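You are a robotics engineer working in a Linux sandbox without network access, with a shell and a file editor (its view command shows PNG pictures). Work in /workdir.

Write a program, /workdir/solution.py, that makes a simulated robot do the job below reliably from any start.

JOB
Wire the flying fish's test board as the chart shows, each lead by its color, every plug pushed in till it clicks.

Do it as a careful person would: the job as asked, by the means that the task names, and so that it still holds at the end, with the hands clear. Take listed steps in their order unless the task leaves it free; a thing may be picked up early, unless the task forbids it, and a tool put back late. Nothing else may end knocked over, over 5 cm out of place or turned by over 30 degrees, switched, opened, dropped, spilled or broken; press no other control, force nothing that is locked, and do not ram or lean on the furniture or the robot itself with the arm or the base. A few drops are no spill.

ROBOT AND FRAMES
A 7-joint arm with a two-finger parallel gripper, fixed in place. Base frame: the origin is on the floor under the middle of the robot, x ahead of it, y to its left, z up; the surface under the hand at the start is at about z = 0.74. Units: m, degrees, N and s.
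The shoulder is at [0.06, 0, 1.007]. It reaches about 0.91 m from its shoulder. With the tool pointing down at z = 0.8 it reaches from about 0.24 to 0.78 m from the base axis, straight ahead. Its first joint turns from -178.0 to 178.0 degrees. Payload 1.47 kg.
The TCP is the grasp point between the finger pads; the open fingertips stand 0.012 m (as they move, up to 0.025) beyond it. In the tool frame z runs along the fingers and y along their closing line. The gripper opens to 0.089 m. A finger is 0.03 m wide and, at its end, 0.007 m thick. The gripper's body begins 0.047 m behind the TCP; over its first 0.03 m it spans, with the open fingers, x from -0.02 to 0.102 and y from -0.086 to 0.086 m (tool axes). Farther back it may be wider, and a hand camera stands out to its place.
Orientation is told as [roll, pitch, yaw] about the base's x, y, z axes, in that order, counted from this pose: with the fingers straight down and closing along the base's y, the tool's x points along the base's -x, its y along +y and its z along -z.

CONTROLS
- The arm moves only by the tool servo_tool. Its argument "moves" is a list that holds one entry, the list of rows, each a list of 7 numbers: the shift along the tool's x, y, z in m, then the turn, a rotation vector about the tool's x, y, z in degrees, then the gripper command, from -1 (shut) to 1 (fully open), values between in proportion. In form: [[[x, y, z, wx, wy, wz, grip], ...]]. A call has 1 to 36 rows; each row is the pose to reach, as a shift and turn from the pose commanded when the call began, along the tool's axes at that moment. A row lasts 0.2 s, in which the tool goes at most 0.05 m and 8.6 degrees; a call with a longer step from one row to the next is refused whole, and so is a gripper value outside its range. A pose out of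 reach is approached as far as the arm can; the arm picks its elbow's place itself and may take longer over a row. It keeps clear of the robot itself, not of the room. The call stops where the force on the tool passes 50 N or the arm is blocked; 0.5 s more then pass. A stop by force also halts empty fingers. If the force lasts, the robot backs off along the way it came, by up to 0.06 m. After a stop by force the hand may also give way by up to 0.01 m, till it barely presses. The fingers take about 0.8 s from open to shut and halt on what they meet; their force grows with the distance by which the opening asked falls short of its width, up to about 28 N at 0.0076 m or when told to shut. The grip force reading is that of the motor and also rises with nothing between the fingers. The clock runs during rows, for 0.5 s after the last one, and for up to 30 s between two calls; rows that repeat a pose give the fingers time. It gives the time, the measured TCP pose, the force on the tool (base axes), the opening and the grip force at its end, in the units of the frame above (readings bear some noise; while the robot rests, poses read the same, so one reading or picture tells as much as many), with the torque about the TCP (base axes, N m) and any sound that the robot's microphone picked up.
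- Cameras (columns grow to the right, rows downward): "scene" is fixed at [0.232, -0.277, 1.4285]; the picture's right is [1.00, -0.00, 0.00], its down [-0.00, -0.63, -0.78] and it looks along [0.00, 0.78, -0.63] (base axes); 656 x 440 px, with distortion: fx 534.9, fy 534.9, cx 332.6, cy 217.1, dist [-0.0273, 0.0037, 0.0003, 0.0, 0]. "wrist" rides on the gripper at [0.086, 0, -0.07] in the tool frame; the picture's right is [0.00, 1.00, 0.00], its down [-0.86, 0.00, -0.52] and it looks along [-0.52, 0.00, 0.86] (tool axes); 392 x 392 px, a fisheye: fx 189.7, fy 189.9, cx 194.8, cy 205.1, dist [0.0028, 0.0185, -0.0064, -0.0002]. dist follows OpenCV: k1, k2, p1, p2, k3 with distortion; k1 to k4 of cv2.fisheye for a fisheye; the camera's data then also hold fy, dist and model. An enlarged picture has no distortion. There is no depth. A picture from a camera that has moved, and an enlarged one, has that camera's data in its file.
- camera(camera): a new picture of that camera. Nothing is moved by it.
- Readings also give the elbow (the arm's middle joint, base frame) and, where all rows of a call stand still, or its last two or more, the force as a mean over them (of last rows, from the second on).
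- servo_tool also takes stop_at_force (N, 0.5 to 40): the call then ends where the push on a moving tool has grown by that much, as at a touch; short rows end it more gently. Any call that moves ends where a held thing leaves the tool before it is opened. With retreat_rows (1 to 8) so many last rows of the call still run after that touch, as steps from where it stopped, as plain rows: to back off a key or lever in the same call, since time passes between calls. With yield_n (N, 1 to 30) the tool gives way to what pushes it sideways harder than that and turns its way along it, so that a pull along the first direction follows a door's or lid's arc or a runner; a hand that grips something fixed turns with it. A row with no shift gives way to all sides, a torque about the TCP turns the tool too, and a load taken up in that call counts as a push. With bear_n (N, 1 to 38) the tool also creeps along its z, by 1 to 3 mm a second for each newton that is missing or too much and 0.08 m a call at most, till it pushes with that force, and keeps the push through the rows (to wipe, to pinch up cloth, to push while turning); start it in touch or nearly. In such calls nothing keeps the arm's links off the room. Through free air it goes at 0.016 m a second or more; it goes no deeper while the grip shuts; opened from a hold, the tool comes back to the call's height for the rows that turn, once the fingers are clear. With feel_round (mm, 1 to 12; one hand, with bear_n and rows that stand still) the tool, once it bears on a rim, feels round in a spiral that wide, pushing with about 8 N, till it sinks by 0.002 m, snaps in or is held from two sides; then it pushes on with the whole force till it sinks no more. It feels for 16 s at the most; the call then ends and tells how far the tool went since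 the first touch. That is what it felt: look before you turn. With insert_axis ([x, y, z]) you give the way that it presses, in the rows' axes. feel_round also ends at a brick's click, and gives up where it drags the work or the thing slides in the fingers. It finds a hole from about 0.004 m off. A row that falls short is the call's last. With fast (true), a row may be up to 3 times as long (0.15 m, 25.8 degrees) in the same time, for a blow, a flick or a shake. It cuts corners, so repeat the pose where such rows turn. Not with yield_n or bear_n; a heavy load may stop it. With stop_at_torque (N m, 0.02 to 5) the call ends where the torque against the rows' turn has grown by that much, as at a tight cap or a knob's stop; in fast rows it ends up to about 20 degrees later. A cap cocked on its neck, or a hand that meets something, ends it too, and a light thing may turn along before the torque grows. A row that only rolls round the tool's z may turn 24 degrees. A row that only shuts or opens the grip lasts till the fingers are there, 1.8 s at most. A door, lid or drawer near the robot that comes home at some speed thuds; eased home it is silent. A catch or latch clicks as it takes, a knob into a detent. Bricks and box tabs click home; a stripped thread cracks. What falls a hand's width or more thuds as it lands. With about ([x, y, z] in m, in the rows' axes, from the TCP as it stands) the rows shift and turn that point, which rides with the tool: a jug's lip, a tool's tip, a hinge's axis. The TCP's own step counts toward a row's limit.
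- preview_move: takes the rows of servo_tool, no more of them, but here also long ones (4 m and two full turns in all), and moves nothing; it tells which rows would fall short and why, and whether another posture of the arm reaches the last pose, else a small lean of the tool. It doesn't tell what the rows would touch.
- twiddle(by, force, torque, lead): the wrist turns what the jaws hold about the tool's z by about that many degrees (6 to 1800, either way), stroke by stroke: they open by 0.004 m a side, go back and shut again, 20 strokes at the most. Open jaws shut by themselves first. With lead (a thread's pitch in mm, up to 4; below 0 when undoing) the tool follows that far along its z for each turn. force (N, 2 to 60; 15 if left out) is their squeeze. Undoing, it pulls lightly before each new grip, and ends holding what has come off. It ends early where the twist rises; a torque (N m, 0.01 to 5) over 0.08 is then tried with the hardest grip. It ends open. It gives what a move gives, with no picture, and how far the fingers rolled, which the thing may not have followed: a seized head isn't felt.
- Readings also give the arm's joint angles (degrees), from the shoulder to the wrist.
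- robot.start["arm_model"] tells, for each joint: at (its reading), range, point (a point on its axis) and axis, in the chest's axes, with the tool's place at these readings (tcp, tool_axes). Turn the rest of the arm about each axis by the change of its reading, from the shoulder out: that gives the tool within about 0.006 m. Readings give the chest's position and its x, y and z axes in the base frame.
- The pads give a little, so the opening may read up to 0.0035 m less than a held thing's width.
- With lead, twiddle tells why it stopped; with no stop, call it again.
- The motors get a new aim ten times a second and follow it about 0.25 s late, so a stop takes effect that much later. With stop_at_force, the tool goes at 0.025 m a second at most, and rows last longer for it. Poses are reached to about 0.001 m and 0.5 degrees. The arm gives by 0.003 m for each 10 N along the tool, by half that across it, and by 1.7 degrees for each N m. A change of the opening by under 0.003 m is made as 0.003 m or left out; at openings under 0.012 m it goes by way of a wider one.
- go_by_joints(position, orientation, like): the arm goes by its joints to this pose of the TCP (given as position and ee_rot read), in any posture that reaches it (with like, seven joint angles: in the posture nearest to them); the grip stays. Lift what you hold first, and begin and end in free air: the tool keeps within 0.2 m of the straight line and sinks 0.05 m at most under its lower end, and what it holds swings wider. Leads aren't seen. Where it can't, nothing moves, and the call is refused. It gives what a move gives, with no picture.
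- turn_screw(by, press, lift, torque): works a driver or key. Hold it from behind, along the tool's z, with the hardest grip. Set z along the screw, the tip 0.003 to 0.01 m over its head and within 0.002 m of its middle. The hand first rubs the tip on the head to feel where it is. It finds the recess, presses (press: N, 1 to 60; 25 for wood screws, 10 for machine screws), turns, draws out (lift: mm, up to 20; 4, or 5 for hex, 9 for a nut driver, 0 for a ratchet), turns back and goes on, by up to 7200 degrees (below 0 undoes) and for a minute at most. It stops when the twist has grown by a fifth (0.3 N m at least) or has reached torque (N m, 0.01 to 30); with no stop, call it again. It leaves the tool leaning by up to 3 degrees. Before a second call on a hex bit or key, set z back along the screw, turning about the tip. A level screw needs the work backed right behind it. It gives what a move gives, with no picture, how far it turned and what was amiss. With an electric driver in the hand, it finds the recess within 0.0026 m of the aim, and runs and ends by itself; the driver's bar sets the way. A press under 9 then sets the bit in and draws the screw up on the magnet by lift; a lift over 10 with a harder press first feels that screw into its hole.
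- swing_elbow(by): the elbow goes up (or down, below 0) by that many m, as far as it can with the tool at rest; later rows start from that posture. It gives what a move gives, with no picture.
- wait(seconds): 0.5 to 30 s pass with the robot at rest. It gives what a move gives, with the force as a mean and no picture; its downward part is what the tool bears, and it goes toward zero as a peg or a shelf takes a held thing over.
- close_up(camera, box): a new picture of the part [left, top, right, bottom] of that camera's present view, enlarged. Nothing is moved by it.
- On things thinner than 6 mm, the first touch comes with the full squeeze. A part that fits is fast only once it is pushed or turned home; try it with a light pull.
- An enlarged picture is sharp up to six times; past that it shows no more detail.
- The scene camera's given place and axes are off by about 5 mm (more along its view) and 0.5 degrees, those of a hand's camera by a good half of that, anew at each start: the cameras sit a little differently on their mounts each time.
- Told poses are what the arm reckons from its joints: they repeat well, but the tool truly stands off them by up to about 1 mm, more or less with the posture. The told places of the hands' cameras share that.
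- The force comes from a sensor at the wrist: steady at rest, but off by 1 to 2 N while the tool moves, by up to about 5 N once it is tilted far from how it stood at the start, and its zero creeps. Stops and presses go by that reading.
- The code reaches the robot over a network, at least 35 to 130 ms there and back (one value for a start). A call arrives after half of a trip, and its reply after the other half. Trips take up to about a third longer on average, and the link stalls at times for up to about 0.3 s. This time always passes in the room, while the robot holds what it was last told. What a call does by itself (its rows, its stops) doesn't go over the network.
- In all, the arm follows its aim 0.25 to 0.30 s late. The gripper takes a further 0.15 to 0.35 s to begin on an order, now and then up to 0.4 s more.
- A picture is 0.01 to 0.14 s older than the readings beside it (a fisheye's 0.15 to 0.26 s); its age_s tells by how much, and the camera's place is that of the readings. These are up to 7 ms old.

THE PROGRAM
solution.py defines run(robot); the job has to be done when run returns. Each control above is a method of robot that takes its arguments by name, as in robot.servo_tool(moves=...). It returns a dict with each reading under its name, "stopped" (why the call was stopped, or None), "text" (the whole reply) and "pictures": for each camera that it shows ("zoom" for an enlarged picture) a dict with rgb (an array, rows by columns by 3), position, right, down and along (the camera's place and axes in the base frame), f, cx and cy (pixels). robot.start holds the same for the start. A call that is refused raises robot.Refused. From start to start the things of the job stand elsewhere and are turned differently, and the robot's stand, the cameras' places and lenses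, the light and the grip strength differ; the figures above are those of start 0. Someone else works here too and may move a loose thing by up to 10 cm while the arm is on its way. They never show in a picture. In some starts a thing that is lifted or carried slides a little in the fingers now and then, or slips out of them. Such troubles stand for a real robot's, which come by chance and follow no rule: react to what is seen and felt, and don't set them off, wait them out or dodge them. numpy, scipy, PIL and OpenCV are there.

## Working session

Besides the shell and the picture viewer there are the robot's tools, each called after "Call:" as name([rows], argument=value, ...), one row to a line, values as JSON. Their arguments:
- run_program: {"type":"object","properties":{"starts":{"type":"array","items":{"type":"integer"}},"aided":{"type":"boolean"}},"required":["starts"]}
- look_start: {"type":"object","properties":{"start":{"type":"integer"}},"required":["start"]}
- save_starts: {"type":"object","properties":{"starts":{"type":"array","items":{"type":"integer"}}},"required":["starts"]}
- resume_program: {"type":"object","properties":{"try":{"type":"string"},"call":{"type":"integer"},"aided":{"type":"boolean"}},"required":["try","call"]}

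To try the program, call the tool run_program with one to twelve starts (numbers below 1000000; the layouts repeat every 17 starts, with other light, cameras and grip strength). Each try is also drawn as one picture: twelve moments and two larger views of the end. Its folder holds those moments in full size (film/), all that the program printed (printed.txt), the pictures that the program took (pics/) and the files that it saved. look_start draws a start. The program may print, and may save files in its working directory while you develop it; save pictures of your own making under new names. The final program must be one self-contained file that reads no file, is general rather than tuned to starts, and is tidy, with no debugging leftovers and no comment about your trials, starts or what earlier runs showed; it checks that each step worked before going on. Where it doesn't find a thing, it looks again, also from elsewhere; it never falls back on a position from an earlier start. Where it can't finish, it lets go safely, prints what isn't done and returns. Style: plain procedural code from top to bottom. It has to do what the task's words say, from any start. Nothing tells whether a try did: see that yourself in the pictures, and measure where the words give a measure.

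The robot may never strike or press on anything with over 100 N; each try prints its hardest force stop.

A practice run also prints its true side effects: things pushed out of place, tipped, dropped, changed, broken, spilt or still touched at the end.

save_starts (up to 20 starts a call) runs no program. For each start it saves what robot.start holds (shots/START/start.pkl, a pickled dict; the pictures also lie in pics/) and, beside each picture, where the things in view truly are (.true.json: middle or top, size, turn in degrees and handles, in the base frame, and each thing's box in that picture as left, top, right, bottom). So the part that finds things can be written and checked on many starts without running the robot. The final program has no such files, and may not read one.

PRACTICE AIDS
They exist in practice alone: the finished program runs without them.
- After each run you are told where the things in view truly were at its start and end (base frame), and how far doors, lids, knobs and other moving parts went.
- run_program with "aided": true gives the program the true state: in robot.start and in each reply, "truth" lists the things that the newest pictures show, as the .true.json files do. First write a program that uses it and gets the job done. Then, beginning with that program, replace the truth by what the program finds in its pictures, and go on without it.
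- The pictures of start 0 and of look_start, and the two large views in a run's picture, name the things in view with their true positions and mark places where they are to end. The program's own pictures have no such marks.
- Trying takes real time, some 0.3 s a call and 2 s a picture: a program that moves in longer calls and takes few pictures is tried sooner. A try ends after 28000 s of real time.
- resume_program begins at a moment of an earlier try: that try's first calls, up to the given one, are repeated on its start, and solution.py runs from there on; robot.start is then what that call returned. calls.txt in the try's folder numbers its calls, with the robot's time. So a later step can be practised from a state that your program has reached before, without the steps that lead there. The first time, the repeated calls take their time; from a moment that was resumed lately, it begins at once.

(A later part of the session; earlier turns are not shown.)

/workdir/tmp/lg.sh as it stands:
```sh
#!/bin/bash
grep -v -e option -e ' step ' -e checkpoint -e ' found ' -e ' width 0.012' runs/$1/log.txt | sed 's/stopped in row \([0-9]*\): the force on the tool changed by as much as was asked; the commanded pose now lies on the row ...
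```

Call:
run_program(starts=[0,1,11,6,7,8,9,10], aided=true)

```text
start 0: the program ran to its end; ended at 696 s after 476 calls; force stops 0; side effects: none; picture: runs/017_start0/film.png
truly, at the start (base frame, m): red lead middle [0.0, 0.576, 0.743]; red plug middle [0.058, 0.487, 0.746], turned -132.0 degrees; red plug middle [0.094, 0.526, 0.746], turned -132.0 degrees; black lead middle [0.237, 0.484, 0.743]; black plug middle [0.158, 0.554, 0.746], turned 33.0 degrees; black plug middle [0.202, 0.584, 0.746], turned 31.0 degrees; yellow lead middle [0.404, 0.177, 0.743]; yellow plug middle [0.317, 0.238, 0.746], turned 41.0 degrees; yellow plug middle [0.358, 0.273, 0.746], turned 41.0 degrees; blue lead middle [0.184, 0.534, 0.743]; blue plug middle [0.265, 0.466, 0.746], turned -115.0 degrees; blue plug middle [0.288, 0.514, 0.746], turned -117.0 degrees; green lead middle [0.313, 0.444, 0.746]; green plug middle [0.308, 0.388, 0.746], turned -154.0 degrees; green plug middle [0.357, 0.412, 0.746], turned -154.0 degrees
truly, at the end (base frame, m): red lead middle [0.074, 0.621, 0.756]; red plug middle [0.174, 0.663, 0.774], turned -45.0 degrees; red plug middle [0.121, 0.715, 0.774], turned -45.0 degrees; black lead middle [0.181, 0.526, 0.757]; black plug middle [0.203, 0.633, 0.773], turned -46.0 degrees; black plug middle [0.259, 0.577, 0.774], turned -45.0 degrees; yellow lead middle [0.314, 0.408, 0.757]; yellow plug middle [0.287, 0.548, 0.774], turned -45.0 degrees; yellow plug middle [0.453, 0.383, 0.774], turned -45.0 degrees; blue lead middle [0.278, 0.447, 0.759]; blue plug middle [0.4, 0.436, 0.774], turned -45.0 degrees; blue plug middle [0.316, 0.521, 0.774], turned -45.0 degrees; green lead middle [0.397, 0.381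, 0.764]; green plug middle [0.506, 0.33, 0.774], turned -46.0 degrees; green plug middle [0.344, 0.493, 0.774], turned -44.0 degrees
All ten plugs are in.
failed attempts 0 drags 2

start 1: the program ran to its end; ended at 701 s after 488 calls; force stops 0; side effects: none; picture: runs/017_start1/film.png
truly, at the start (base frame, m): red lead middle [0.176, 0.449, 0.743]; red plug middle [0.198, 0.345, 0.746], turned -153.0 degrees; red plug middle [0.246, 0.369, 0.746], turned -153.0 degrees; black lead middle [0.411, 0.366, 0.743]; black plug middle [0.316, 0.414, 0.746], turned 49.0 degrees; black plug middle [0.352, 0.455, 0.746], turned 49.0 degrees; yellow lead middle [0.538, 0.025, 0.743]; yellow plug middle [0.469, 0.105, 0.746], turned 26.0 degrees; yellow plug middle [0.517, 0.129, 0.746], turned 26.0 degrees; blue lead middle [0.323, 0.263, 0.743]; blue plug middle [0.399, 0.188, 0.746], turned -120.0 degrees; blue plug middle [0.426, 0.235, 0.746], turned -120.0 degrees; green lead middle [0.479, 0.275, 0.743]; green plug middle [0.522, 0.203, 0.746], turned -155.0 degrees; green plug middle [0.571, 0.226, 0.746], turned -155.0 degrees; wiring chart middle [0.731, 0.515, 0.873], turned -45.0 degrees
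truly, at the end (base frame, m): red lead middle [0.216, 0.477, 0.757]; red plug middle [0.314, 0.521, 0.774], turned -45.0 degrees; red plug middle [0.262, 0.573, 0.774], turned -45.0 degrees; black lead middle [0.302, 0.392, 0.757]; black plug middle [0.344, 0.492, 0.774], turned -45.0 degrees; black plug middle [0.4, 0.435, 0.774], turned -45.0 degrees; yellow lead middle [0.454, 0.266, 0.762]; yellow plug middle [0.428, 0.407, 0.774], turned -45.0 degrees; yellow plug middle [0.595, 0.241, 0.774], turned -45.0 degrees; blue lead middle [0.429, 0.268, 0.756]; blue plug middle [0.542, 0.295, 0.774], turned -45.0 degrees; blue plug middle [0.457, 0.379, 0.774], turned -45.0 degrees; green lead middle [0.51, 0.216, 0.752]; green plug middle [0.648, 0.188, 0.774], turned -45.0 degrees; green plug middle [0.485, 0.35, 0.774], turned -44.0 degrees
All ten plugs are in.
failed attempts 0 drags 0

start 11: the program ran to its end; ended at 764 s after 522 calls; force stops 0; side effects: none; picture: runs/017_start11/film.png
truly, at the start (base frame, m): red lead middle [0.099, 0.571, 0.743]; red plug middle [0.155, 0.481, 0.746], turned -134.0 degrees; red plug middle [0.192, 0.52, 0.746], turned -134.0 degrees; black lead middle [0.274, 0.59, 0.743]; black plug middle [0.173, 0.598, 0.746], turned 78.0 degrees; black plug middle [0.184, 0.651, 0.746], turned 78.0 degrees; yellow lead middle [0.505, 0.291, 0.743]; yellow plug middle [0.404, 0.323, 0.746], turned 58.0 degrees; yellow plug middle [0.433, 0.369, 0.746], turned 58.0 degrees; blue lead middle [0.221, 0.456, 0.743]; blue plug middle [0.262, 0.363, 0.746], turned -118.0 degrees; blue plug middle [0.287, 0.41, 0.746], turned -118.0 degrees; green lead middle [0.486, 0.371, 0.743]; green plug middle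 [0.531, 0.274, 0.746], turned -141.0 degrees; green plug middle [0.573, 0.309, 0.746], turned -141.0 degrees
truly, at the end (base frame, m): red lead middle [0.154, 0.698, 0.755]; red plug middle [0.244, 0.663, 0.774], turned -46.0 degrees; red plug middle [0.192, 0.715, 0.774], turned -45.0 degrees; black lead middle [0.231, 0.534, 0.756]; black plug middle [0.274, 0.633, 0.774], turned -45.0 degrees; black plug middle [0.329, 0.577, 0.774], turned -45.0 degrees; yellow lead middle [0.386, 0.41, 0.756]; yellow plug middle [0.358, 0.549, 0.774], turned -44.0 degrees; yellow plug middle [0.524, 0.382, 0.774], turned 135.0 degrees; blue lead middle [0.353, 0.439, 0.757]; blue plug middle [0.471, 0.436, 0.774], turned -45.0 degrees; blue plug middle [0.387, 0.521, 0.774], turned -45.0 degrees; green lead middle [0.463, 0.382, 0.776]; green plug middle [0.414, 0.492, 0.774], turned -45.0 degrees; green plug middle [0.577, 0.329, 0.774], turned -45.0 degrees
All ten plugs are in.
failed attempts 1 drags 3

start 6: the program ran to its end; ended at 677 s after 458 calls; force stops 1, the hardest at 52 N; side effects: none; picture: runs/017_start6/film.png
truly, at the start (base frame, m): red lead middle [-0.01, 0.6, 0.743]; red plug middle [0.061, 0.521, 0.746], turned -126.0 degrees; red plug middle [0.089, 0.564, 0.746], turned -124.0 degrees; black lead middle [0.229, 0.501, 0.743]; black plug middle [0.148, 0.57, 0.746], turned 35.0 degrees; black plug middle [0.193, 0.601, 0.746], turned 35.0 degrees; yellow lead middle [0.365, 0.226, 0.743]; yellow plug middle [0.269, 0.272, 0.746], turned 50.0 degrees; yellow plug middle [0.303, 0.313, 0.746], turned 50.0 degrees; blue lead middle [0.103, 0.492, 0.743]; blue plug middle [0.161, 0.403, 0.746], turned -132.0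 degrees; blue plug middle [0.198, 0.443, 0.746], turned -132.0 degrees; green lead middle [0.353, 0.378, 0.743]; green plug middle [0.412, 0.29, 0.746], turned -132.0 degrees; green plug middle [0.448, 0.33, 0.746], turned -132.0 degrees
truly, at the end (base frame, m): red lead middle [0.073, 0.621, 0.757]; red plug middle [0.173, 0.662, 0.775], turned -45.0 degrees; red plug middle [0.121, 0.715, 0.774], turned -45.0 degrees; black lead middle [0.223, 0.519, 0.803]; black plug middle [0.203, 0.633, 0.775], turned -43.0 degrees; black plug middle [0.259, 0.576, 0.774], turned -43.0 degrees; yellow lead middle [0.314, 0.408, 0.757]; yellow plug middle [0.287, 0.549, 0.774], turned -45.0 degrees; yellow plug middle [0.453, 0.383, 0.774], turned -46.0 degrees; blue lead middle [0.292, 0.405, 0.757]; blue plug middle [0.4, 0.436, 0.774], turned -45.0 degrees; blue plug middle [0.315, 0.52, 0.774], turned -45.0 degrees; green lead middle [0.366, 0.353, 0.756]; green plug middle [0.506, 0.33, 0.773], turned -45.0 degrees; green plug middle [0.344, 0.492, 0.774], turned -45.0 degrees
All ten plugs are in.
failed attempts 0 drags 1

start 7: the program ran to its end; ended at 820 s after 515 calls; force stops 0; side effects: none; picture: runs/017_start7/film.png
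truly, at the start (base frame, m): red lead middle [0.245, 0.451, 0.743]; red plug middle [0.294, 0.364, 0.746], turned -146.0 degrees; red plug middle [0.339, 0.395, 0.746], turned -146.0 degrees; black lead middle [0.354, 0.416, 0.745]; black plug middle [0.244, 0.424, 0.746], turned 50.0 degrees; black plug middle [0.279, 0.465, 0.746], turned 50.0 degrees; yellow lead middle [0.516, 0.139, 0.743]; yellow plug middle [0.425, 0.194, 0.746], turned 44.0 degrees; yellow plug middle [0.464, 0.231, 0.746], turned 44.0 degrees; blue lead middle [0.286, 0.352, 0.743]; blue plug middle [0.367, 0.284, 0.746], turned -116.0 degrees; blue plug middle [0.391, 0.332, 0.746], turned -116.0 degrees; green lead middle [0.475, 0.302, 0.743]; green plug middle [0.534, 0.214, 0.746], turned -132.0 degrees; green plug middle [0.57, 0.254, 0.746], turned -132.0 degrees
truly, at the end (base frame, m): red lead middle [0.209, 0.562, 0.756]; red plug middle [0.314, 0.592, 0.774], turned -47.0 degrees; red plug middle [0.263, 0.645, 0.774], turned -45.0 degrees; black lead middle [0.309, 0.473, 0.759]; black plug middle [0.344, 0.562, 0.774], turned -44.0 degrees; black plug middle [0.4, 0.507, 0.774], turned -46.0 degrees; yellow lead middle [0.455, 0.337, 0.761]; yellow plug middle [0.429, 0.479, 0.774], turned -45.0 degrees; yellow plug middle [0.595, 0.312, 0.774], turned -45.0 degrees; blue lead middle [0.427, 0.341, 0.756]; blue plug middle [0.542, 0.365, 0.774], turned -46.0 degrees; blue plug middle [0.457, 0.45, 0.774], turned -45.0 degrees; green lead middle [0.503, 0.292, 0.755]; green plug middle [0.648, 0.259, 0.774], turned -45.0 degrees; green plug middle [0.485, 0.421, 0.774], turned -44.0 degrees
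All ten plugs are in.
failed attempts 0 drags 5

start 8: the program ran to its end; ended at 620 s after 415 calls; force stops 0; side effects: none; picture: runs/017_start8/film.png
truly, at the start (base frame, m): red lead middle [0.063, 0.471, 0.743]; red plug middle [0.147, 0.406, 0.746], turned -113.0 degrees; red plug middle [0.168, 0.455, 0.746], turned -113.0 degrees; black lead middle [0.261, 0.479, 0.743]; black plug middle [0.175, 0.54, 0.746], turned 40.0 degrees; black plug middle [0.216, 0.575, 0.746], turned 40.0 degrees; yellow lead middle [0.409, 0.123, 0.743]; yellow plug middle [0.336, 0.201, 0.746], turned 28.0 degrees; yellow plug middle [0.383, 0.226, 0.746], turned 29.0 degrees; blue lead middle [0.274, 0.404, 0.744]; blue plug middle [0.286, 0.299, 0.746], turned -159.0 degrees; blue plug middle [0.337, 0.318, 0.746], turned -160.0 degrees; green lead middle [0.36, 0.368, 0.743]; green plug middle [0.409, 0.27, 0.746], turned -128.0 degrees; green plug middle [0.442, 0.312, 0.746], turned -128.0 degrees
truly, at the end (base frame, m): red lead middle [0.146, 0.548, 0.757]; red plug middle [0.244, 0.592, 0.774], turned -45.0 degrees; red plug middle [0.191, 0.644, 0.774], turned -45.0 degrees; black lead middle [0.276, 0.459, 0.755]; black plug middle [0.274, 0.562, 0.774], turned -45.0 degrees; black plug middle [0.33, 0.507, 0.774], turned -45.0 degrees; yellow lead middle [0.383, 0.337, 0.762]; yellow plug middle [0.358, 0.478, 0.774], turned -45.0 degrees; yellow plug middle [0.524, 0.312, 0.774], turned -45.0 degrees; blue lead middle [0.357, 0.34, 0.756]; blue plug middle [0.471, 0.365, 0.774], turned -46.0 degrees; blue plug middle [0.386, 0.45, 0.774], turned -45.0 degrees; green lead middle [0.439, 0.287, 0.76]; green plug middle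 [0.577, 0.259, 0.774], turned -46.0 degrees; green plug middle [0.415, 0.422, 0.774], turned -44.0 degrees
All ten plugs are in.
failed attempts 0 drags 0

start 9: the program ran to its end; ended at 926 s after 582 calls; force stops 0; side effects: none; picture: runs/017_start9/film.png
truly, at the start (base frame, m): red lead middle [0.045, 0.584, 0.743]; red plug middle [0.08, 0.483, 0.746], turned -146.0 degrees; red plug middle [0.125, 0.513, 0.746], turned -146.0 degrees; black lead middle [0.344, 0.427, 0.743]; black plug middle [0.248, 0.472, 0.746], turned 51.0 degrees; black plug middle [0.283, 0.513, 0.746], turned 51.0 degrees; yellow lead middle [0.448, 0.242, 0.743]; yellow plug middle [0.37, 0.306, 0.746], turned 45.0 degrees; yellow plug middle [0.408, 0.345, 0.746], turned 45.0 degrees; blue lead middle [0.294, 0.486, 0.743]; blue plug middle [0.31, 0.381, 0.746], turned -157.0 degrees; blue plug middle [0.359, 0.402, 0.746], turned -157.0 degrees; green lead middle [0.415, 0.28, 0.747]; green plug middle [0.506, 0.225, 0.746], turned -105.0 degrees; green plug middle [0.519, 0.277, 0.746], turned -105.0 degrees
truly, at the end (base frame, m): red lead middle [0.144, 0.55, 0.757]; red plug middle [0.244, 0.592, 0.774], turned -46.0 degrees; red plug middle [0.192, 0.645, 0.774], turned -45.0 degrees; black lead middle [0.227, 0.498, 0.76]; black plug middle [0.33, 0.507, 0.774], turned -46.0 degrees; black plug middle [0.274, 0.562, 0.774], turned -45.0 degrees; yellow lead middle [0.387, 0.334, 0.758]; yellow plug middle [0.359, 0.478, 0.774], turned -42.0 degrees; yellow plug middle [0.524, 0.312, 0.774], turned -45.0 degrees; blue lead middle [0.359, 0.34, 0.754]; blue plug middle [0.471, 0.365, 0.774], turned -45.0 degrees; blue plug middle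 [0.387, 0.45, 0.774], turned -44.0 degrees; green lead middle [0.455, 0.271, 0.762]; green plug middle [0.576, 0.259, 0.773], turned -47.0 degrees; green plug middle [0.415, 0.421, 0.774], turned -44.0 degrees
All ten plugs are in.
failed attempts 2 drags 5

start 10: the program ran to its end; ended at 637 s after 441 calls; force stops 0; side effects: none; picture: runs/017_start10/film.png
truly, at the start (base frame, m): red lead middle [0.167, 0.55, 0.743]; red plug middle [0.212, 0.454, 0.746], turned -140.0 degrees; red plug middle [0.253, 0.488, 0.746], turned -140.0 degrees; black lead middle [0.406, 0.535, 0.743]; black plug middle [0.306, 0.561, 0.746], turned 65.0 degrees; black plug middle [0.329, 0.61, 0.746], turned 65.0 degrees; yellow lead middle [0.557, 0.173, 0.743]; yellow plug middle [0.458, 0.212, 0.746], turned 54.0 degrees; yellow plug middle [0.49, 0.255, 0.746], turned 54.0 degrees; blue lead middle [0.25, 0.442, 0.743]; blue plug middle [0.323, 0.364, 0.746], turned -122.0 degrees; blue plug middle [0.351, 0.41, 0.746], turned -122.0 degrees; green lead middle [0.536, 0.391, 0.743]; green plug middle [0.543, 0.286, 0.746], turned -164.0 degrees; green plug middle [0.595, 0.301, 0.746], turned -164.0 degrees
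truly, at the end (base frame, m): red lead middle [0.25, 0.587, 0.757]; red plug middle [0.35, 0.627, 0.774], turned -46.0 degrees; red plug middle [0.298, 0.68, 0.774], turned -45.0 degrees; black lead middle [0.341, 0.495, 0.755]; black plug middle [0.379, 0.597, 0.774], turned -45.0 degrees; black plug middle [0.435, 0.541, 0.774], turned -45.0 degrees; yellow lead middle [0.491, 0.373, 0.757]; yellow plug middle [0.464, 0.514, 0.774], turned -45.0 degrees; yellow plug middle [0.63, 0.347, 0.774], turned -46.0 degrees; blue lead middle [0.468, 0.371, 0.756]; blue plug middle [0.577, 0.401, 0.774], turned -45.0 degrees; blue plug middle [0.492, 0.485, 0.773], turned -45.0 degrees; green lead middle [0.544, 0.317, 0.757]; green plug middle [0.683, 0.295, 0.774], turned -45.0 degrees; green plug middle [0.521, 0.457, 0.774], turned -45.0 degrees
All ten plugs are in.
failed attempts 0 drags 1
```

```bash
cd /workdir; tmp/lg.sh 017_start6 190 | grep -B14 -A8 STOPPED | cut -c1-190; for r in 0 1 11 7 8 9 10; do echo == $r; tmp/lg.sh 017_start$r 140 | grep -e drag -e haul -e FAIL -e HEARD -e STOPPED -e SHORT -e 'no click' -e 'not seen' -e socket -e 'no pinch' -e width -e 'put down'; done
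```

```text
c275 swung [65.9 26.9 32.9 105.3 -18.4 53.0 -14.3] [-0.0183 -0.0020 0.0049]
c277 swung [74.2 24.6 22.8 105.9 -11.7 51.7 -42.9] [-0.0251 -0.0032 0.0060]
c282 pinched 0.0028
c295 TAKE blue TAIL 0
c299 fit blue [0.0676 -0.2054 0.0065] [0.741 -0.6707 -0.0213] [0.5342 0.2951] err [-0.0019 -0.0004 -0]
c299 plan {risk:0, yaw:-222.1, lean:[0 0 0], opening:0.0220, flat:True, off:[0 0 0]}
c303 down [0.0002 -0.0003 0.0011] True [0.4 0.3 0.2] -0.0004
c308 in hand [21.9 -0.771 19.9] tip 0.2661 edges 0.5860 gap 0.5500 err [-0.0007 0.0011 -0.0007]
c326 CLICK TAIL [1.282 -0.4449 -0.0607]
c335 TAKE blue RECEIVER 2 0
c339 fit blue [0.0168 -0.1126 0.0030] [0.6913 0.721 -0.0505] filled 0.830 [0.3601 0.2160] err [-0.0014 0.0003 -0.0032]
c339 plan {risk:0, yaw:-133.8, lean:[0 0 0], opening:0.0220, flat:True, off:[0 0 0]}
c347 in hand [21.3 -0.782 19.6] tip 0.6523 filled 0.777 edges 0.4491 gap 0.1206 err [-0.0006 0.0008 -0.0001]
c364 CLICK RECEIVER 2 [1.498 -0.4898 0.1183]
c367 STOPPED stopped in row 5: the force on the tool passed its limit at 52 N (the readings are from after the stop); the commanded pose is now the measured one
c373 TAKE red BATTERY 0
c375 swung [75.0 27.1 25.3 102.4 -14.1 53.5 149.4] [-0.0211 -0.0039 0.0060]
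c378 fit red [-0.0985 -0.1411 0.0039] [0.733 -0.6796 -0.0251] [0.5158 0.2861] err [-0.0025 0.0004 -0.0026]
c378 plan {risk:0, yaw:-222.8, lean:[0 0 0], opening:0.0220, flat:True, off:[0 0 0]}
c386 swung [82.1 50.5 10.5 68.3 -8.9 61.9 48.1] [-0.0419 0.0001 0.0142]
c387 in hand [23.3 -0.0362 19.4] tip 0.5145 edges 0.6166 gap 0.766 err [-0.0004 0.0008 -0.0006]
c407 CLICK BATTERY [1.787 0.0980 0.2734]
c410 SHORT [-0.0006 -0.0009 -0.0611] 0 [83.6 65.4 9.2 25.5 -8.5 89.2 42.3]
== 0
c64 SHORT [0 -0.0007 -0.0695] 0 [86.2 66.4 -2.5 24.6 2.4 88.8 39.7]
c65 SHORT [0 -0.0018 -0.0627] 0 [86.2 66.4 -2.5 23.5 2.3 89.9 39.7]
c66 SHORT [-0.0002 -0.0031 -0.0576] 0 [86.2 65.3 -2.2 24.8 2.1 89.7 39.8]
c67 SHORT [0.0001 -0.0041 -0.0539] 0 [86.1 65.5 -2.2 23.8 2.1 90.6 39.8]
c285 width 0.0132 [-0.700 0.1 0.2]
c392 drag blue [-0.0446 -0.1235] to [-0.1300 -0.1] {opening:0.0180, length:0.0360, cost:1.166} 82
c405 haul stopped TOUCH7 [1.300 -0.2 -1.600] 0.0200 [0.0002 -0.0028 -0.0063]
c407 STOPPED stopped in row 5: the arm was blocked; the commanded pose is now the measured one
c408 SHORT [-0.0041 -0.0005 0.0098] 0.3712 [76.0 20.6 20.9 89.8 -7.2 70.2 52.7]
c418 drag blue [-0.1045 -0.1035] to [-0.0900 -0.2100] {opening:0.0180, length:0.0200, cost:0.1010} 80
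c434 socket SWITCH OUT True -0.0018 0.3633 0.4293
== 1
c41 width 0.0131 [-0.6 0 -0.1]
c53 no click RECEIVER 3
c66 no click RECEIVER 3
c79 no click RECEIVER 3
c92 no click RECEIVER 3
c105 no click RECEIVER 3
c422 width 0.0131 [-0.3 -0.6 -0.4]
== 11
c156 drag yellow [0.2042 -0.1134] to [0.2400 -0.1800] {opening:0.0180, length:0.0200, cost:0.2762} 83
c180 drag yellow [0.2456 -0.1755] to [0.1200 -0.1300] {opening:0.0180, length:0.0200, cost:0.0984} 83
c287 put down at [0.2800 -0.1 0.0060]
c292 FAILED
c455 drag red [-0.1092 -0.1468] to [-0.1800 -0.1300] {opening:0.0180, length:0.0360, cost:0.0063} 83
c516 SHORT [0 0 -0.1212] 0 [78.4 72.4 6.7 22.4 -6.1 85.2 36.2]
== 7
c293 drag black [-0.0213 -0.1695] to [0 -0.0800] {opening:0.0120, length:0.0160, cost:1.222} 83
c313 drag black [-0.0050 -0.1636] to [-0.0900 -0.0800] {opening:0.0180, length:0.0360, cost:0.714} 83
c342 width 0.0132 [0 0.1 0.800]
c374 drag red [0.0541 -0.1757] to [-0.0100 -0.2100] {opening:0.0180, length:0.0360, cost:0.0062} 83
c433 drag red [0.0471 -0.1341] to [-0.0900 -0.1] {opening:0.0180, length:0.0240, cost:0.0962} 83
c457 drag red [-0.1537 -0.0872] to [-0.2700 -0.0900] {opening:0.0180, length:0.1040, cost:0.3977} 83
== 8
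== 9
c121 FAILED
c138 FAILED
c267 drag green [0.2758 -0.1192] to [0.1800 -0.2100] {opening:0.0180, length:0.0400, cost:0.0635} 83
c291 drag green [0.2275 -0.1926] to [0.1500 -0.2] {opening:0.0180, length:0.0360, cost:0.0379} 83
c352 drag yellow [0.2221 -0.0752] to [0.4100 -0.1400] {opening:0.0180, length:0.0360, cost:0.0085} 83
c361 haul stopped TOUCH4 [1.800 3.4 -0.3] 0.0023 [-0.0316 0.0715 0.0124]
c362 haul stopped TOUCH2 [0.800 3.0 -0.5] 0.0023 [-0.0285 0.0692 0.0121]
c365 haul stopped TOUCH6 [1. 2.7 -1.300] 0.0199 [-0.0001 0.0013 -0.0098]
c383 width 0.0133 [-0.700 -0.5 0.3]
c456 drag black [0.1285 -0.1022] to [0.2800 -0.1700] {opening:0.0180, length:0.0680, cost:0.1886} 83
c481 drag black [0.1443 -0.0956] to [0.3 -0.1900] {opening:0.0180, length:0.0600, cost:0.1429} 83
== 10
c43 width 0.0131 [0.1 -0.4 0]
c370 SHORT [0.0001 -0.0011 -0.0806] -0.1 [69.4 67.9 6.9 24.0 -6.2 88.0 27.5]
c371 SHORT [-0.0012 -0.0031 -0.0729] -0.1 [69.7 68.3 6.7 21.9 -6.0 89.8 27.4]
c372 SHORT [-0.0012 -0.0039 -0.0676] -0.1 [69.7 67.8 6.7 22.0 -5.9 90.1 27.4]
c373 SHORT [-0.0013 -0.0048 -0.0638] -0.1 [69.6 67.3 6.7 22.1 -5.9 90.4 27.4]
c383 drag red [0.0572 -0.1419] to [-0.0200 -0.1300] {opening:0.0180, length:0.0360, cost:0.0057} 83
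```

```bash
cd /workdir && wc -l src/*.py && cat build.sh && cat src/a_base.py src/b_rough.py src/c_arm.py
```

```text
   72 src/a_base.py
   58 src/b_rough.py
  104 src/c_arm.py
   45 src/d_cal.py
  147 src/e_see.py
  173 src/f_look.py
  146 src/g_pick.py
  144 src/h_plug.py
  103 src/i_drag.py
  136 src/j_run.py
   40 src/z_debug.py
 1168 total
#!/bin/bash
# build.sh [checkpoint.pkl [experiment.py]] : development build;  build.sh final : without the debug lines
cd /workdir
if [ "$1" = final ]; then cat src/[a-y]_*.py | grep -v '#D$' > solution.py
else cat src/[a-z]_*.py > solution.py
python3 -c "
import sys
print('RESUME =', repr(open(sys.argv[1],'rb').read()) if len(sys.argv)>1 and sys.argv[1]!='-' else None)" $1 >> solution.py
[ -n "$2" ] && cat $2 >> solution.py
fi
python3 -m py_compile solution.py
import cv2
import numpy as np
from scipy import ndimage
from scipy.optimize import least_squares, minimize
from scipy.spatial.transform import Rotation

CHART = [("red", "BATTERY", "SWITCH IN"), ("black", "SWITCH OUT", "RECEIVER PWR"), ("yellow", "RECEIVER 1", "POD"),
         ("blue", "RECEIVER 2", "TAIL"), ("green", "RECEIVER 3", "LAMP")]
LEADS = {colour: set(sockets) for colour, *sockets in CHART}

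# The board, in its own frame: s runs along it from the PWR socket, d is the depth behind the front faces, h the
# height over the table.
SOCKETS = {"BATTERY": -0.195, "SWITCH IN": -0.121, "SWITCH OUT": -0.079, "RECEIVER PWR": 0.0, "RECEIVER 1": 0.04,
           "RECEIVER 2": 0.08, "RECEIVER 3": 0.12, "TAIL": 0.2, "POD": 0.275, "LAMP": 0.35}
SOCKET_HEIGHT = 0.034
MODULE_HEIGHT, MODULE_DEPTH = 0.062, 0.058
# Each module: its span in s, and its log brightness and blueness against the table.
MODULES = [(-0.222, -0.167, -0.75, 0.9), (-0.14, -0.06, -0.65, 0.05), (-0.023, 0.143, -1.4, 0.0),
           (0.173, 0.227, 0.1, 0.0), (0.248, 0.302, 0.1, 0.0), (0.323, 0.377, 0.1, 0.0)]
BASE_SPAN, BASE_FRONT, BASE_HEIGHT = (-0.25, 0.405), -0.01, 0.012
UP = np.array([0.0, 0.0, 1.0])


def heading(angle):
    """The level unit vector at this angle (degrees)."""
    return np.array([np.cos(np.radians(angle)), np.sin(np.radians(angle)), 0.0])


def wrap(angle):
    return (angle + 180.0) % 360.0 - 180.0


def project(pic, points):
    """Pixels of base frame points; points behind the camera land outside the picture."""
    rel = np.atleast_2d(points) - pic["position"]
    x, y, z = rel @ pic["right"], rel @ pic["down"], rel @ pic["along"]
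    if pic.get("model") == "fisheye":
        radius = np.maximum(np.hypot(x, y), 1e-9)
        theta = np.arctan2(radius, z)
        scale = theta * (1 + sum(k * theta ** (2 * i + 2) for i, k in enumerate(pic["dist"]))) / radius
        scale = np.where(theta < 1.05, scale, 1e4)
    else:
        scale = 1 / np.maximum(z, 1e-4)
        if "dist" in pic:
            r2 = np.minimum((x * x + y * y) * scale ** 2, 2.0)
            scale = scale * (1 + pic["dist"][0] * r2 + pic["dist"][1] * r2 * r2)
    return np.stack([pic["cx"] + pic["f"] * x * scale, pic["cy"] + pic.get("fy", pic["f"]) * y * scale], -1)


def sample(pic, points, image=None):
    """The picture's values at base frame points (any leading shape), NaN where it doesn't show them."""
    image = pic["rgb"] if image is None else image
    grid = points.reshape(-1, points.shape[-2], 3) if points.ndim > 1 else points.reshape(1, 1, 3)
    uv = np.clip(project(pic, grid.reshape(-1, 3)), -10, 1e4).astype(np.float32).reshape(*grid.shape[:2], 2)
    out = cv2.remap(image.astype(np.float32), uv[..., 0], uv[..., 1], cv2.INTER_LINEAR,
                    borderMode=cv2.BORDER_CONSTANT, borderValue=(np.nan,) * 4)
    return out.reshape(points.shape[:-1] + image.shape[2:])


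def plane(origin, across, downward, columns, rows):
    """A grid of points: rows by columns by 3."""
    return origin + np.arange(columns)[None, :, None] * across + np.arange(rows)[:, None, None] * downward


def board_point(board, s, d, h):
    s, d, h = (np.asarray(v, float)[..., None] for v in (s, d, h))
    return board["origin"] + s * heading(board["angle"]) + d * heading(board["angle"] + 90) + h * UP


def board_coords(board, point):
    rel = np.asarray(point) - board["origin"]
    return rel @ heading(board["angle"]), rel @ heading(board["angle"] + 90), rel @ UP


def board_pattern():
    """Sample places on and around the board (s, d, h) with the brightness and blueness expected there."""
    rows = []
    for left, right, bright, blue in MODULES:
        for s in np.linspace(left + 0.008, right - 0.008, int((right - left) / 0.018) + 1):
            rows += [(s, d, MODULE_HEIGHT, bright, blue) for d in (0.012, 0.046)]
            rows.append((s, 0.0, 0.022, bright, blue))
    for s in np.arange(-0.24, 0.4, 0.03):
        rows += [(s, BASE_FRONT + 0.002, BASE_HEIGHT, -0.4, -0.7), (s, -0.03, 0.0, 0.0, 0.0)]
    for s in (BASE_SPAN[0] - 0.03, BASE_SPAN[1] + 0.03):
        rows += [(s, d, 0.0, 0.0, 0.0) for d in (-0.02, 0.0, 0.02)]
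    return np.array(rows)


def board_features(pic):
    logs = np.log(cv2.GaussianBlur(pic["rgb"].astype(np.float32), (0, 0), 1.0) + 5)
    return np.dstack([logs.mean(2), logs[..., 2] - logs[..., 0]])


def find_board(pic, table, near=None):
    """The board's rough pose in one picture (anywhere, or near an earlier find), and its likeness (0 to 1)."""
    feature, pattern = board_features(pic), board_pattern()
    wanted = pattern[:, 3:] - pattern[:, 3:].mean(0)
    wanted = (wanted / np.sqrt((wanted ** 2).sum(0))).astype(np.float32)
    if near is None:
        middle, cell, reach, angles = np.zeros(2), 0.0125, 68, np.arange(-180, 180, 4)
    else:
        middle, cell, reach, angles = near["origin"][:2], 0.004, 12, near["angle"] + np.arange(-4, 5)
    size, margin = 2 * reach + 1, int(0.46 / cell)
    corner, full = middle - (reach + margin) * cell, size + 2 * margin
    maps = {h: sample(pic, plane(np.append(corner, table + h), cell * heading(0), cell * heading(90), full, full),
                      feature) for h in set(pattern[:, 2])}
    for values in maps.values():
        values[np.isnan(values[..., 0])] = np.median(feature, (0, 1))
    best = (-1.0, 0.0, 0.0, 0.0)
    for angle in angles:
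        offsets = board_point({"origin": np.zeros(3), "angle": angle}, *pattern[:, :3].T)
        cells = np.round(offsets[:, :2] / cell).astype(int) + margin
        stack = np.array([maps[h][j:j + size, i:i + size] for (i, j), h in zip(cells, pattern[:, 2])])
        stack -= stack.mean(0)
        score = (np.einsum("njic,nc->jic", stack, wanted) / np.sqrt((stack * stack).sum(0) + 1.0)).mean(2)
        j, i = np.unravel_index(score.argmax(), score.shape)
        best = max(best, (score[j, i], middle[0] + (i - reach) * cell, middle[1] + (j - reach) * cell, angle))

    def mismatch(x):
        points = board_point({"origin": np.array([x[0], x[1], table]), "angle": x[2]}, *pattern[:, :3].T)
        values = sample(pic, points, feature)
        if np.isnan(values[:, 0]).mean() > 0.5:
            return 0.0
        values = np.nan_to_num(values - np.nanmean(values, 0))
        return -((values * wanted).sum(0) / np.sqrt((values ** 2).sum(0) + 1.0)).mean()

    start = np.array(best[1:])
    simplex = np.vstack([start, start + np.diag([cell / 2, cell / 2, 1.0])])
    fit = minimize(mismatch, start, method="Nelder-Mead", options={"initial_simplex": simplex, "maxiter": 150})
    return {"origin": np.array([fit.x[0], fit.x[1], table]), "angle": fit.x[2]}, -fit.fun


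FINGERS_DOWN = np.diag([-1.0, 1.0, -1.0])
SHOULDER = np.array([0.06, 0.0, 1.007])
FULL_OPENING = 0.089
CAMERA_PLACE = np.array([0.086, 0.0, -0.07])
TIP = 0.025         # how far the nearly shut fingertips stand beyond the TCP


def tool_axes(reading):
    return Rotation.from_euler("xyz", reading["ee_rot"], degrees=True).as_matrix() @ FINGERS_DOWN


def upright(yaw, lean=(0.0, 0.0, 0.0)):
    """Tool axes with the fingers down at this yaw, then leant by a rotation vector (degrees) in these axes."""
    return (Rotation.from_euler("z", yaw, degrees=True).as_matrix() @ FINGERS_DOWN
            @ Rotation.from_rotvec(lean, degrees=True).as_matrix())


def bearing(point):
    return np.degrees(np.arctan2(point[1] - SHOULDER[1], point[0] - SHOULDER[0]))


def wrist_yaw(reading):
    """The tool's yaw, counted on through the wrist's whole range rather than wrapped."""
    middle = bearing(reading["position"]) - 180 - reading["joint angles"][6]
    return middle + wrap(reading["ee_rot"][2] - middle)


def yaw_in_range(yaw, point, spare=12.0):
    """The yaw nearest to this one (or a full turn from it) that the wrist reaches at this place."""
    middle = bearing(point) - 180
    return middle + float(np.clip(wrap(yaw - middle), spare - 180, 180 - spare))


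def is_at(reading, place, yaw):
    return np.linalg.norm(np.subtract(reading["position"], place)) < 0.004 and abs(wrist_yaw(reading) - yaw) < 2


def servo(robot, state, rows, **options):
    grip = -1.0 if state["opening"] <= 0 else 2 * state["opening"] / FULL_OPENING - 1
    state["now"] = robot.servo_tool(moves=[[[float(v) for v in row] + [grip] for row in rows]], **options)
    return state["now"]


def set_opening(robot, state, opening):
    state["opening"] = opening
    return servo(robot, state, [[0.0] * 6])


def raise_elbow(robot, state):
    """Brings the elbow back up where it has strayed to one side. Tells whether it moved."""
    elbow = np.array(state["now"]["elbow"])
    if abs((elbow - SHOULDER) @ heading(bearing(state["now"]["position"]) + 90)) > 0.055:
        state["now"] = robot.swing_elbow(by=0.2)
        log("   swung", state["now"]["joint angles"], state["now"]["elbow"] - elbow)  #D
    return np.linalg.norm(state["now"]["elbow"] - elbow) > 0.01


def move(robot, state, target, yaw, lean=(0.0, 0.0, 0.0), speed=0.2, turn=40.0, **options):
    """Takes the TCP straight to the target, in as many calls as it needs; gives the last reply."""
    for _ in range(40):
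        now = state["now"]
        axes, start = tool_axes(now), wrist_yaw(now)
        shift = axes.T @ (np.asarray(target) - now["position"])
        leaning = Rotation.from_matrix(upright(start).T @ axes).as_rotvec(degrees=True)
        angle = np.hypot(yaw - start, np.linalg.norm(lean - leaning))
        count = int(np.ceil(max(np.linalg.norm(shift) / (0.2 * speed), angle / (0.2 * turn), 1)))
        rows = []
        for part in np.arange(1, min(count, 20) + 1) / count:
            pose = upright(start + part * (yaw - start), leaning + part * (lean - leaning))
            rows.append([*(part * shift), *Rotation.from_matrix(axes.T @ pose).as_rotvec(degrees=True)])
        reply = servo(robot, state, rows + rows[-1:] * (count <= 20), **options)
        if reply["stopped"]:
            break
        swung = not options and raise_elbow(robot, state)
        log("   SHORT", np.subtract(reply["position"], target), wrist_yaw(reply) - yaw, reply["joint angles"]) if count <= 20 and not is_at(reply, target, yaw) else None  #D
        if is_at(reply, target, yaw) or is_at(reply, now["position"], start) and not swung:
            break
    return state["now"]


def haul(robot, state, target, yaw, lean=(0.0, 0.0, 0.0)):
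    """Moves with a lead in the fingers, through brief snags but not against a taut cable. Tells whether it arrived."""
    for _ in range(6):
        start, width = state["now"], state["now"]["grip_width"]
        reply = move(robot, state, target, yaw, lean, speed=0.05, turn=25.0, stop_at_force=state["pull"])
        log("   haul stopped", reply["stopped"], reply["ft_force"], reply["grip_width"], np.subtract(reply["position"], target)) if reply["stopped"] else None  #D
        headway = np.linalg.norm(np.subtract(reply["position"], start["position"])) > 0.004
        if not reply["stopped"] or not headway or reply["grip_width"] < width - 0.003:
            break
    return np.linalg.norm(np.subtract(reply["position"], target)) < 0.005


def camera_over(point, yaw):
    """Where the TCP stands when the wrist camera is at this point."""
    return point - upright(yaw) @ CAMERA_PLACE


def corrected(pic, error):
    """The picture with its camera's place and axes put right by the mounting error (shift, rotation vector)."""
    axes = np.column_stack([pic["right"], pic["down"], pic["along"]])
    right, down, along = (axes @ Rotation.from_rotvec(error[3:]).as_matrix()).T
    return dict(pic, position=pic["position"] + axes @ error[:3], right=right, down=down, along=along)
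```

```bash
cd /workdir && cat src/d_cal.py src/e_see.py
```

```text
def find_ring(pic, board, s, reach):
    """The pixel of the socket's middle, looked for within reach of its expected place, or None."""
    cell, half = 0.0004, 28
    span = half + int(reach / cell)
    across, downward = cell * heading(board["angle"]), -cell * UP
    corner = board_point(board, s, 0.0, SOCKET_HEIGHT) - span * (across + downward)
    face = sample(pic, plane(corner, across, downward, 2 * span + 1, 2 * span + 1)).mean(2)
    if np.isnan(face).any():
        return None
    radius = np.hypot(*np.mgrid[-half:half + 1, -half:half + 1]) * cell
    hole, ring, ground = (0.0, 1.0, 0.1) if s < MODULES[3][0] else (0.0, 0.5, 1.0)
    drawn = np.where(radius < 0.0034, hole, np.where(radius < 0.009, ring, ground)).astype(np.float32)
    score = cv2.matchTemplate(face, cv2.GaussianBlur(drawn, (0, 0), 2.0), cv2.TM_CCOEFF_NORMED)
    j, i = np.unravel_index(score.argmax(), score.shape)
    if score[j, i] < 0.85 or min(i, j) == 0 or max(i, j) == len(score) - 1:
        return None
    di, dj = (0.5 * (a - c) / (a - 2 * b + c) for a, b, c in (score[j, i - 1:i + 2], score[j - 1:j + 2, i]))
    return project(pic, corner + (i + di + half) * across + (j + dj + half) * downward)[0]


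def fit_board(pics, board):
    """The board's pose and the wrist camera's mounting error that best explain the sockets seen in these pictures.

    Also gives the names of the sockets that were seen where the fit puts them."""
    names, places = list(SOCKETS), np.array(list(SOCKETS.values()))
    table = board["origin"][2]
    x = np.r_[board["origin"][:2], board["angle"], np.zeros(6)]

    def posed(x):
        return {"origin": np.array([x[0], x[1], table]), "angle": x[2]}

    def misses(x, seen):
        return np.array([project(corrected(pic, x[3:]), board_point(posed(x), places[k], 0.0, SOCKET_HEIGHT))[0] - uv
                         for pic, k, uv in seen]).reshape(-1, 2)

    for reach in (0.016, 0.008, 0.003):
        seen = [(pic, k, find_ring(corrected(pic, x[3:]), posed(x), s, reach))
                for pic in pics for k, s in enumerate(places)]
        seen = [entry for entry in seen if entry[2] is not None]
        x = least_squares(lambda x: np.r_[misses(x, seen).ravel(), x[3:6] / 0.015, x[6:] / 0.02], x, loss="soft_l1",
                          f_scale=0.5, x_scale=[1e-3, 1e-3, 0.1] + [1e-3] * 6).x
    fitting = [names[k] for (_, k, _), miss in zip(seen, misses(x, seen)) if np.hypot(*miss) < 1.0]
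    return posed(x), x[3:], fitting


# Each lead's tint against the table: log(red / green), and log(red and green / blue).
TINTS = {"red": (0.93, 0.54), "yellow": (0.14, 0.93), "blue": (-0.37, -0.71), "green": (-0.67, 0.12)}
# The plug from the pin's tip to the cable: places along its axis, from the front of its body (the nose), and radii.
PLUG_RADIUS, PIN_LENGTH = 0.006, 0.009
PLUG_PROFILE = np.array([(PIN_LENGTH, 0.0), (PIN_LENGTH, 0.0017), (0.0072, 0.0027), (0.0, 0.0027), (0.0, PLUG_RADIUS),
                         (-0.026, PLUG_RADIUS), (-0.026, 0.0043), (-0.037, 0.0028), (-0.037, 0.0017), (-0.042, 0.0017)])
# The bars whose means over a colour's map sum to about 1.4 at the nose of a plug.
PLUG_BARS = [(-25, -1, 0, 5, 1.0), (-25, -1, 8, 12, -0.8), (2, 9, 0, 6, -0.4), (-36, -27, 0, 2, 0.3),
             (-38, -30, 5, 8, -0.15), (-50, -39, 0, 3, 0.25)]


def tints(rgb):
    logs = np.log(rgb + 4.0)
    return logs.mean(-1), np.stack([logs[..., 0] - logs[..., 1], logs[..., :2].mean(-1) - logs[..., 2]], -1)


def outline(pic, corners, grow=0):
    """The picture's pixels that the convex hull of these points covers."""
    mask = np.zeros(pic["rgb"].shape[:2], np.uint8)
    cv2.fillConvexPoly(mask, cv2.convexHull(np.clip(project(pic, corners), -3000, 3000).round().astype(np.int32)), 1)
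    return cv2.dilate(mask, np.ones((2 * grow + 1,) * 2, np.uint8)) > 0


def box_corners(*spans):
    return np.array(np.meshgrid(*spans)).reshape(3, -1).T


def paint(pic, state, distance):
    """Adds to the picture how much each pixel looks like each lead (0 to 1), for things at about this distance."""
    per_mm = pic["f"] / distance / 1000
    bright, tint = tints(cv2.GaussianBlur(pic["rgb"].astype(np.float32), (0, 0), max(0.6, 0.25 * per_mm)))
    tint -= state["table tint"]
    strength = np.linalg.norm(tint, axis=-1)
    maps = {}
    for colour, wanted in TINTS.items():
        along = tint @ np.array(wanted) / np.dot(wanted, wanted)
        hue = along * np.linalg.norm(wanted) / (strength + 1e-6)
        maps[colour] = np.clip((along - 0.3) / 0.3, 0, 1) * np.clip((hue - 0.85) / 0.06, 0, 1)
    window = np.ones((int(32 * per_mm) | 1,) * 2, np.uint8)
    ground = cv2.morphologyEx(bright, cv2.MORPH_CLOSE, window)
    dark = np.clip((ground - bright - 0.65) / 0.3, 0, 1) * np.clip((0.4 - strength) / 0.14, 0, 1)
    shine = cv2.getStructuringElement(cv2.MORPH_ELLIPSE, (int(5.5 * per_mm) | 1,) * 2)
    maps["black"] = cv2.morphologyEx(dark, cv2.MORPH_CLOSE, shine) * np.clip((ground - bright - 0.15) / 0.15, 0, 1)
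    base = box_corners((BASE_SPAN[0] - 0.002, BASE_SPAN[1] + 0.002), (BASE_FRONT - 0.002, 0.07), (0.0, BASE_HEIGHT))
    wood = outline(pic, board_point(state["board"], *base.T))
    maps["yellow"][wood] *= np.clip((tint[wood][:, 1] - 0.75) / 0.15, 0, 1)
    return {**pic, "per metre": 1000 * per_mm, "maps": {colour: seen.astype(np.float32) for colour, seen in maps.items()}}


def bar_sums(flat, angle, bars):
    """At each cell of a millimetre map, the weighted means of the map over pairs of bars that lie at this angle.

    A pair of bars runs from back to front, and from inner to outer on both sides (mm)."""
    reach = max(max(-back, front) + outer for back, front, _, outer, _ in bars)
    rows, columns = np.mgrid[-reach:reach + 1, -reach:reach + 1]
    cos, sin, _ = heading(angle)
    x, y = columns * cos + rows * sin, np.abs(rows * cos - columns * sin)
    kernel = np.zeros(x.shape, np.float32)
    for back, front, inner, outer, weight in bars:
        part = (x >= back) & (x <= front) & (y >= inner) & (y <= outer)
        kernel[part] += weight / part.sum()
    return cv2.filter2D(flat.astype(np.float32), -1, kernel, borderType=cv2.BORDER_CONSTANT)


def table_grid(board, s_span, d_span):
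    """Points a millimetre apart at the height of a lying plug's axis: columns run along s, rows along d."""
    return plane(board_point(board, s_span[0], d_span[0], PLUG_RADIUS), 0.001 * heading(board["angle"]),
                 0.001 * heading(board["angle"] + 90), round(np.ptp(s_span) * 1000), round(np.ptp(d_span) * 1000))


def find_plugs(pic, board, colour, grid):
    """Likely plugs of this colour lying on that grid of the table, the likeliest first."""
    flat = np.nan_to_num(sample(pic, grid, pic["maps"][colour]))
    angles = np.arange(0, 360, 10)
    scores = np.array([bar_sums(flat, angle, PLUG_BARS) for angle in angles])
    best, turned, plugs = scores.max(0), scores.argmax(0), []
    rows, columns = np.mgrid[:flat.shape[0], :flat.shape[1]]
    back = np.array([heading(a) for a in angles])[turned] * 13
    middles = np.dstack([columns - back[..., 0], rows - back[..., 1]])
    while best.max() > 0.8 and len(plugs) < 5:
        j, i = np.unravel_index(best.argmax(), best.shape)
        axis = heading(board["angle"] + angles[turned[j, i]])
        plugs.append({"colour": colour, "nose": grid[j, i], "axis": axis, "score": float(best[j, i])})
        offset = middles - middles[j, i]
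        along, square = offset @ back[j, i, :2] / 13, (offset ** 2).sum(-1)
        best[(along > -42) & (along < 24) & (square - along ** 2 < 81) | (square < 110)] = 0
    return plugs


def plug_frame(axis):
    """Rows: along the plug, level to its left, and up from it."""
    side = np.cross(UP, axis) / np.linalg.norm(np.cross(UP, axis))
    return np.array([axis, side, np.cross(axis, side)])


def plug_outline(plug, eye):
    """Points on the plug's outline as seen from the eye, counted from its nose, and their outward directions."""
    axis, view = plug["axis"], eye - plug["nose"]
    side = np.cross(axis, view) / np.linalg.norm(np.cross(axis, view))
    toward, points, normals = np.cross(side, axis), [], []
    for front, back in zip(PLUG_PROFILE, PLUG_PROFILE[1:]):
        run, rim = back - front, max(front[1], back[1])
        outward = np.array([run[1], -run[0]]) / np.linalg.norm(run)
        count = int(np.ceil(np.linalg.norm(run) / (0.002 if run[0] else 0.0005)))
        for place, radius in front + run * (np.arange(count)[:, None] + 0.5) / count:
            bulge = 0.0 if run[0] else -np.sign((view @ axis - place) * outward[0]) * np.sqrt(rim ** 2 - radius ** 2)
            for hand in (side, -side):
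                points.append(place * axis + radius * hand + bulge * toward)
                normals.append(outward[0] * axis + outward[1] * hand)
    return np.array(points), np.array(normals)


def plug_pixels(pic, plug, margin):
    """The picture's pixels that the plug covers, with a margin (m)."""
    return outline(pic, plug["nose"] + plug_outline(plug, pic["position"])[0], round(margin * pic["per metre"]))


def fit_plug(pics, plug, leeway):
    """Fits the plug's outline to the edges and its colour in the pictures, by drawing poses ever nearer the best ones.

    Leeway: how far its nose may lie off along, across and up (m), and how far it may be turned and tipped (degrees)."""
    images = [np.dstack([pic["rgb"] / np.percentile(pic["rgb"], 80), pic["maps"][plug["colour"]]]) for pic in pics]
    draws, frame = np.random.default_rng(0), plug_frame(plug["axis"])
    poses, best = draws.uniform(-1, 1, (4000, 5)) * leeway, plug
    for gap in np.geomspace(0.0015, 0.0002, 16):
        turns = Rotation.from_rotvec(poses[:, 3:] @ [frame[2], -frame[1]], degrees=True).as_matrix()
        noses, scores = plug["nose"] + poses[:, :3] @ frame, np.zeros(len(poses))
        for pic, image in zip(pics, images):
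            points, normals = plug_outline(plug, pic["position"] + plug["nose"] - best["nose"])
            smooth = cv2.GaussianBlur(image.astype(np.float32), (0, 0), 0.5 * gap * pic["per metre"])
            smooth[pic.get("fingers", False)] = np.nan
            inner, outer = (sample(pic, noses[:, None] + (points + way * gap * normals) @ turns.transpose(0, 2, 1), smooth)
                            for way in (-1, 1))
            edges = np.tanh(np.linalg.norm((inner - outer)[..., :3], axis=-1) / 0.4)
            colours = np.where(points @ plug["axis"] > 1e-4, -inner[..., 3], inner[..., 3] - outer[..., 3])
            scores += np.nan_to_num(edges + colours * gap / 0.002).mean(1) / len(pics)
        order = np.argsort(-scores)[:60]
        best = dict(plug, nose=noses[order[0]], axis=turns[order[0]] @ plug["axis"], edges=scores[order[0]])
        kept = poses[order]
        steps = 0.7 * (kept[draws.integers(60, size=600)] - kept[draws.integers(60, size=600)])
        steps += draws.normal(size=(600, 5)) * gap * [0.1, 0.1, 0.1, 300, 300]
        poses = np.clip(np.vstack([kept, np.tile(kept[:30], (20, 1)) + steps]), -leeway, leeway)
    inside = plane(best["nose"] - 0.002 * best["axis"] - 0.003 * frame[1], -0.002 * best["axis"], 0.003 * frame[1], 12, 3)
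    best["filled"] = np.mean([np.nan_to_num(sample(pic, inside, pic["maps"][plug["colour"]])).mean() for pic in pics])
    return best
```

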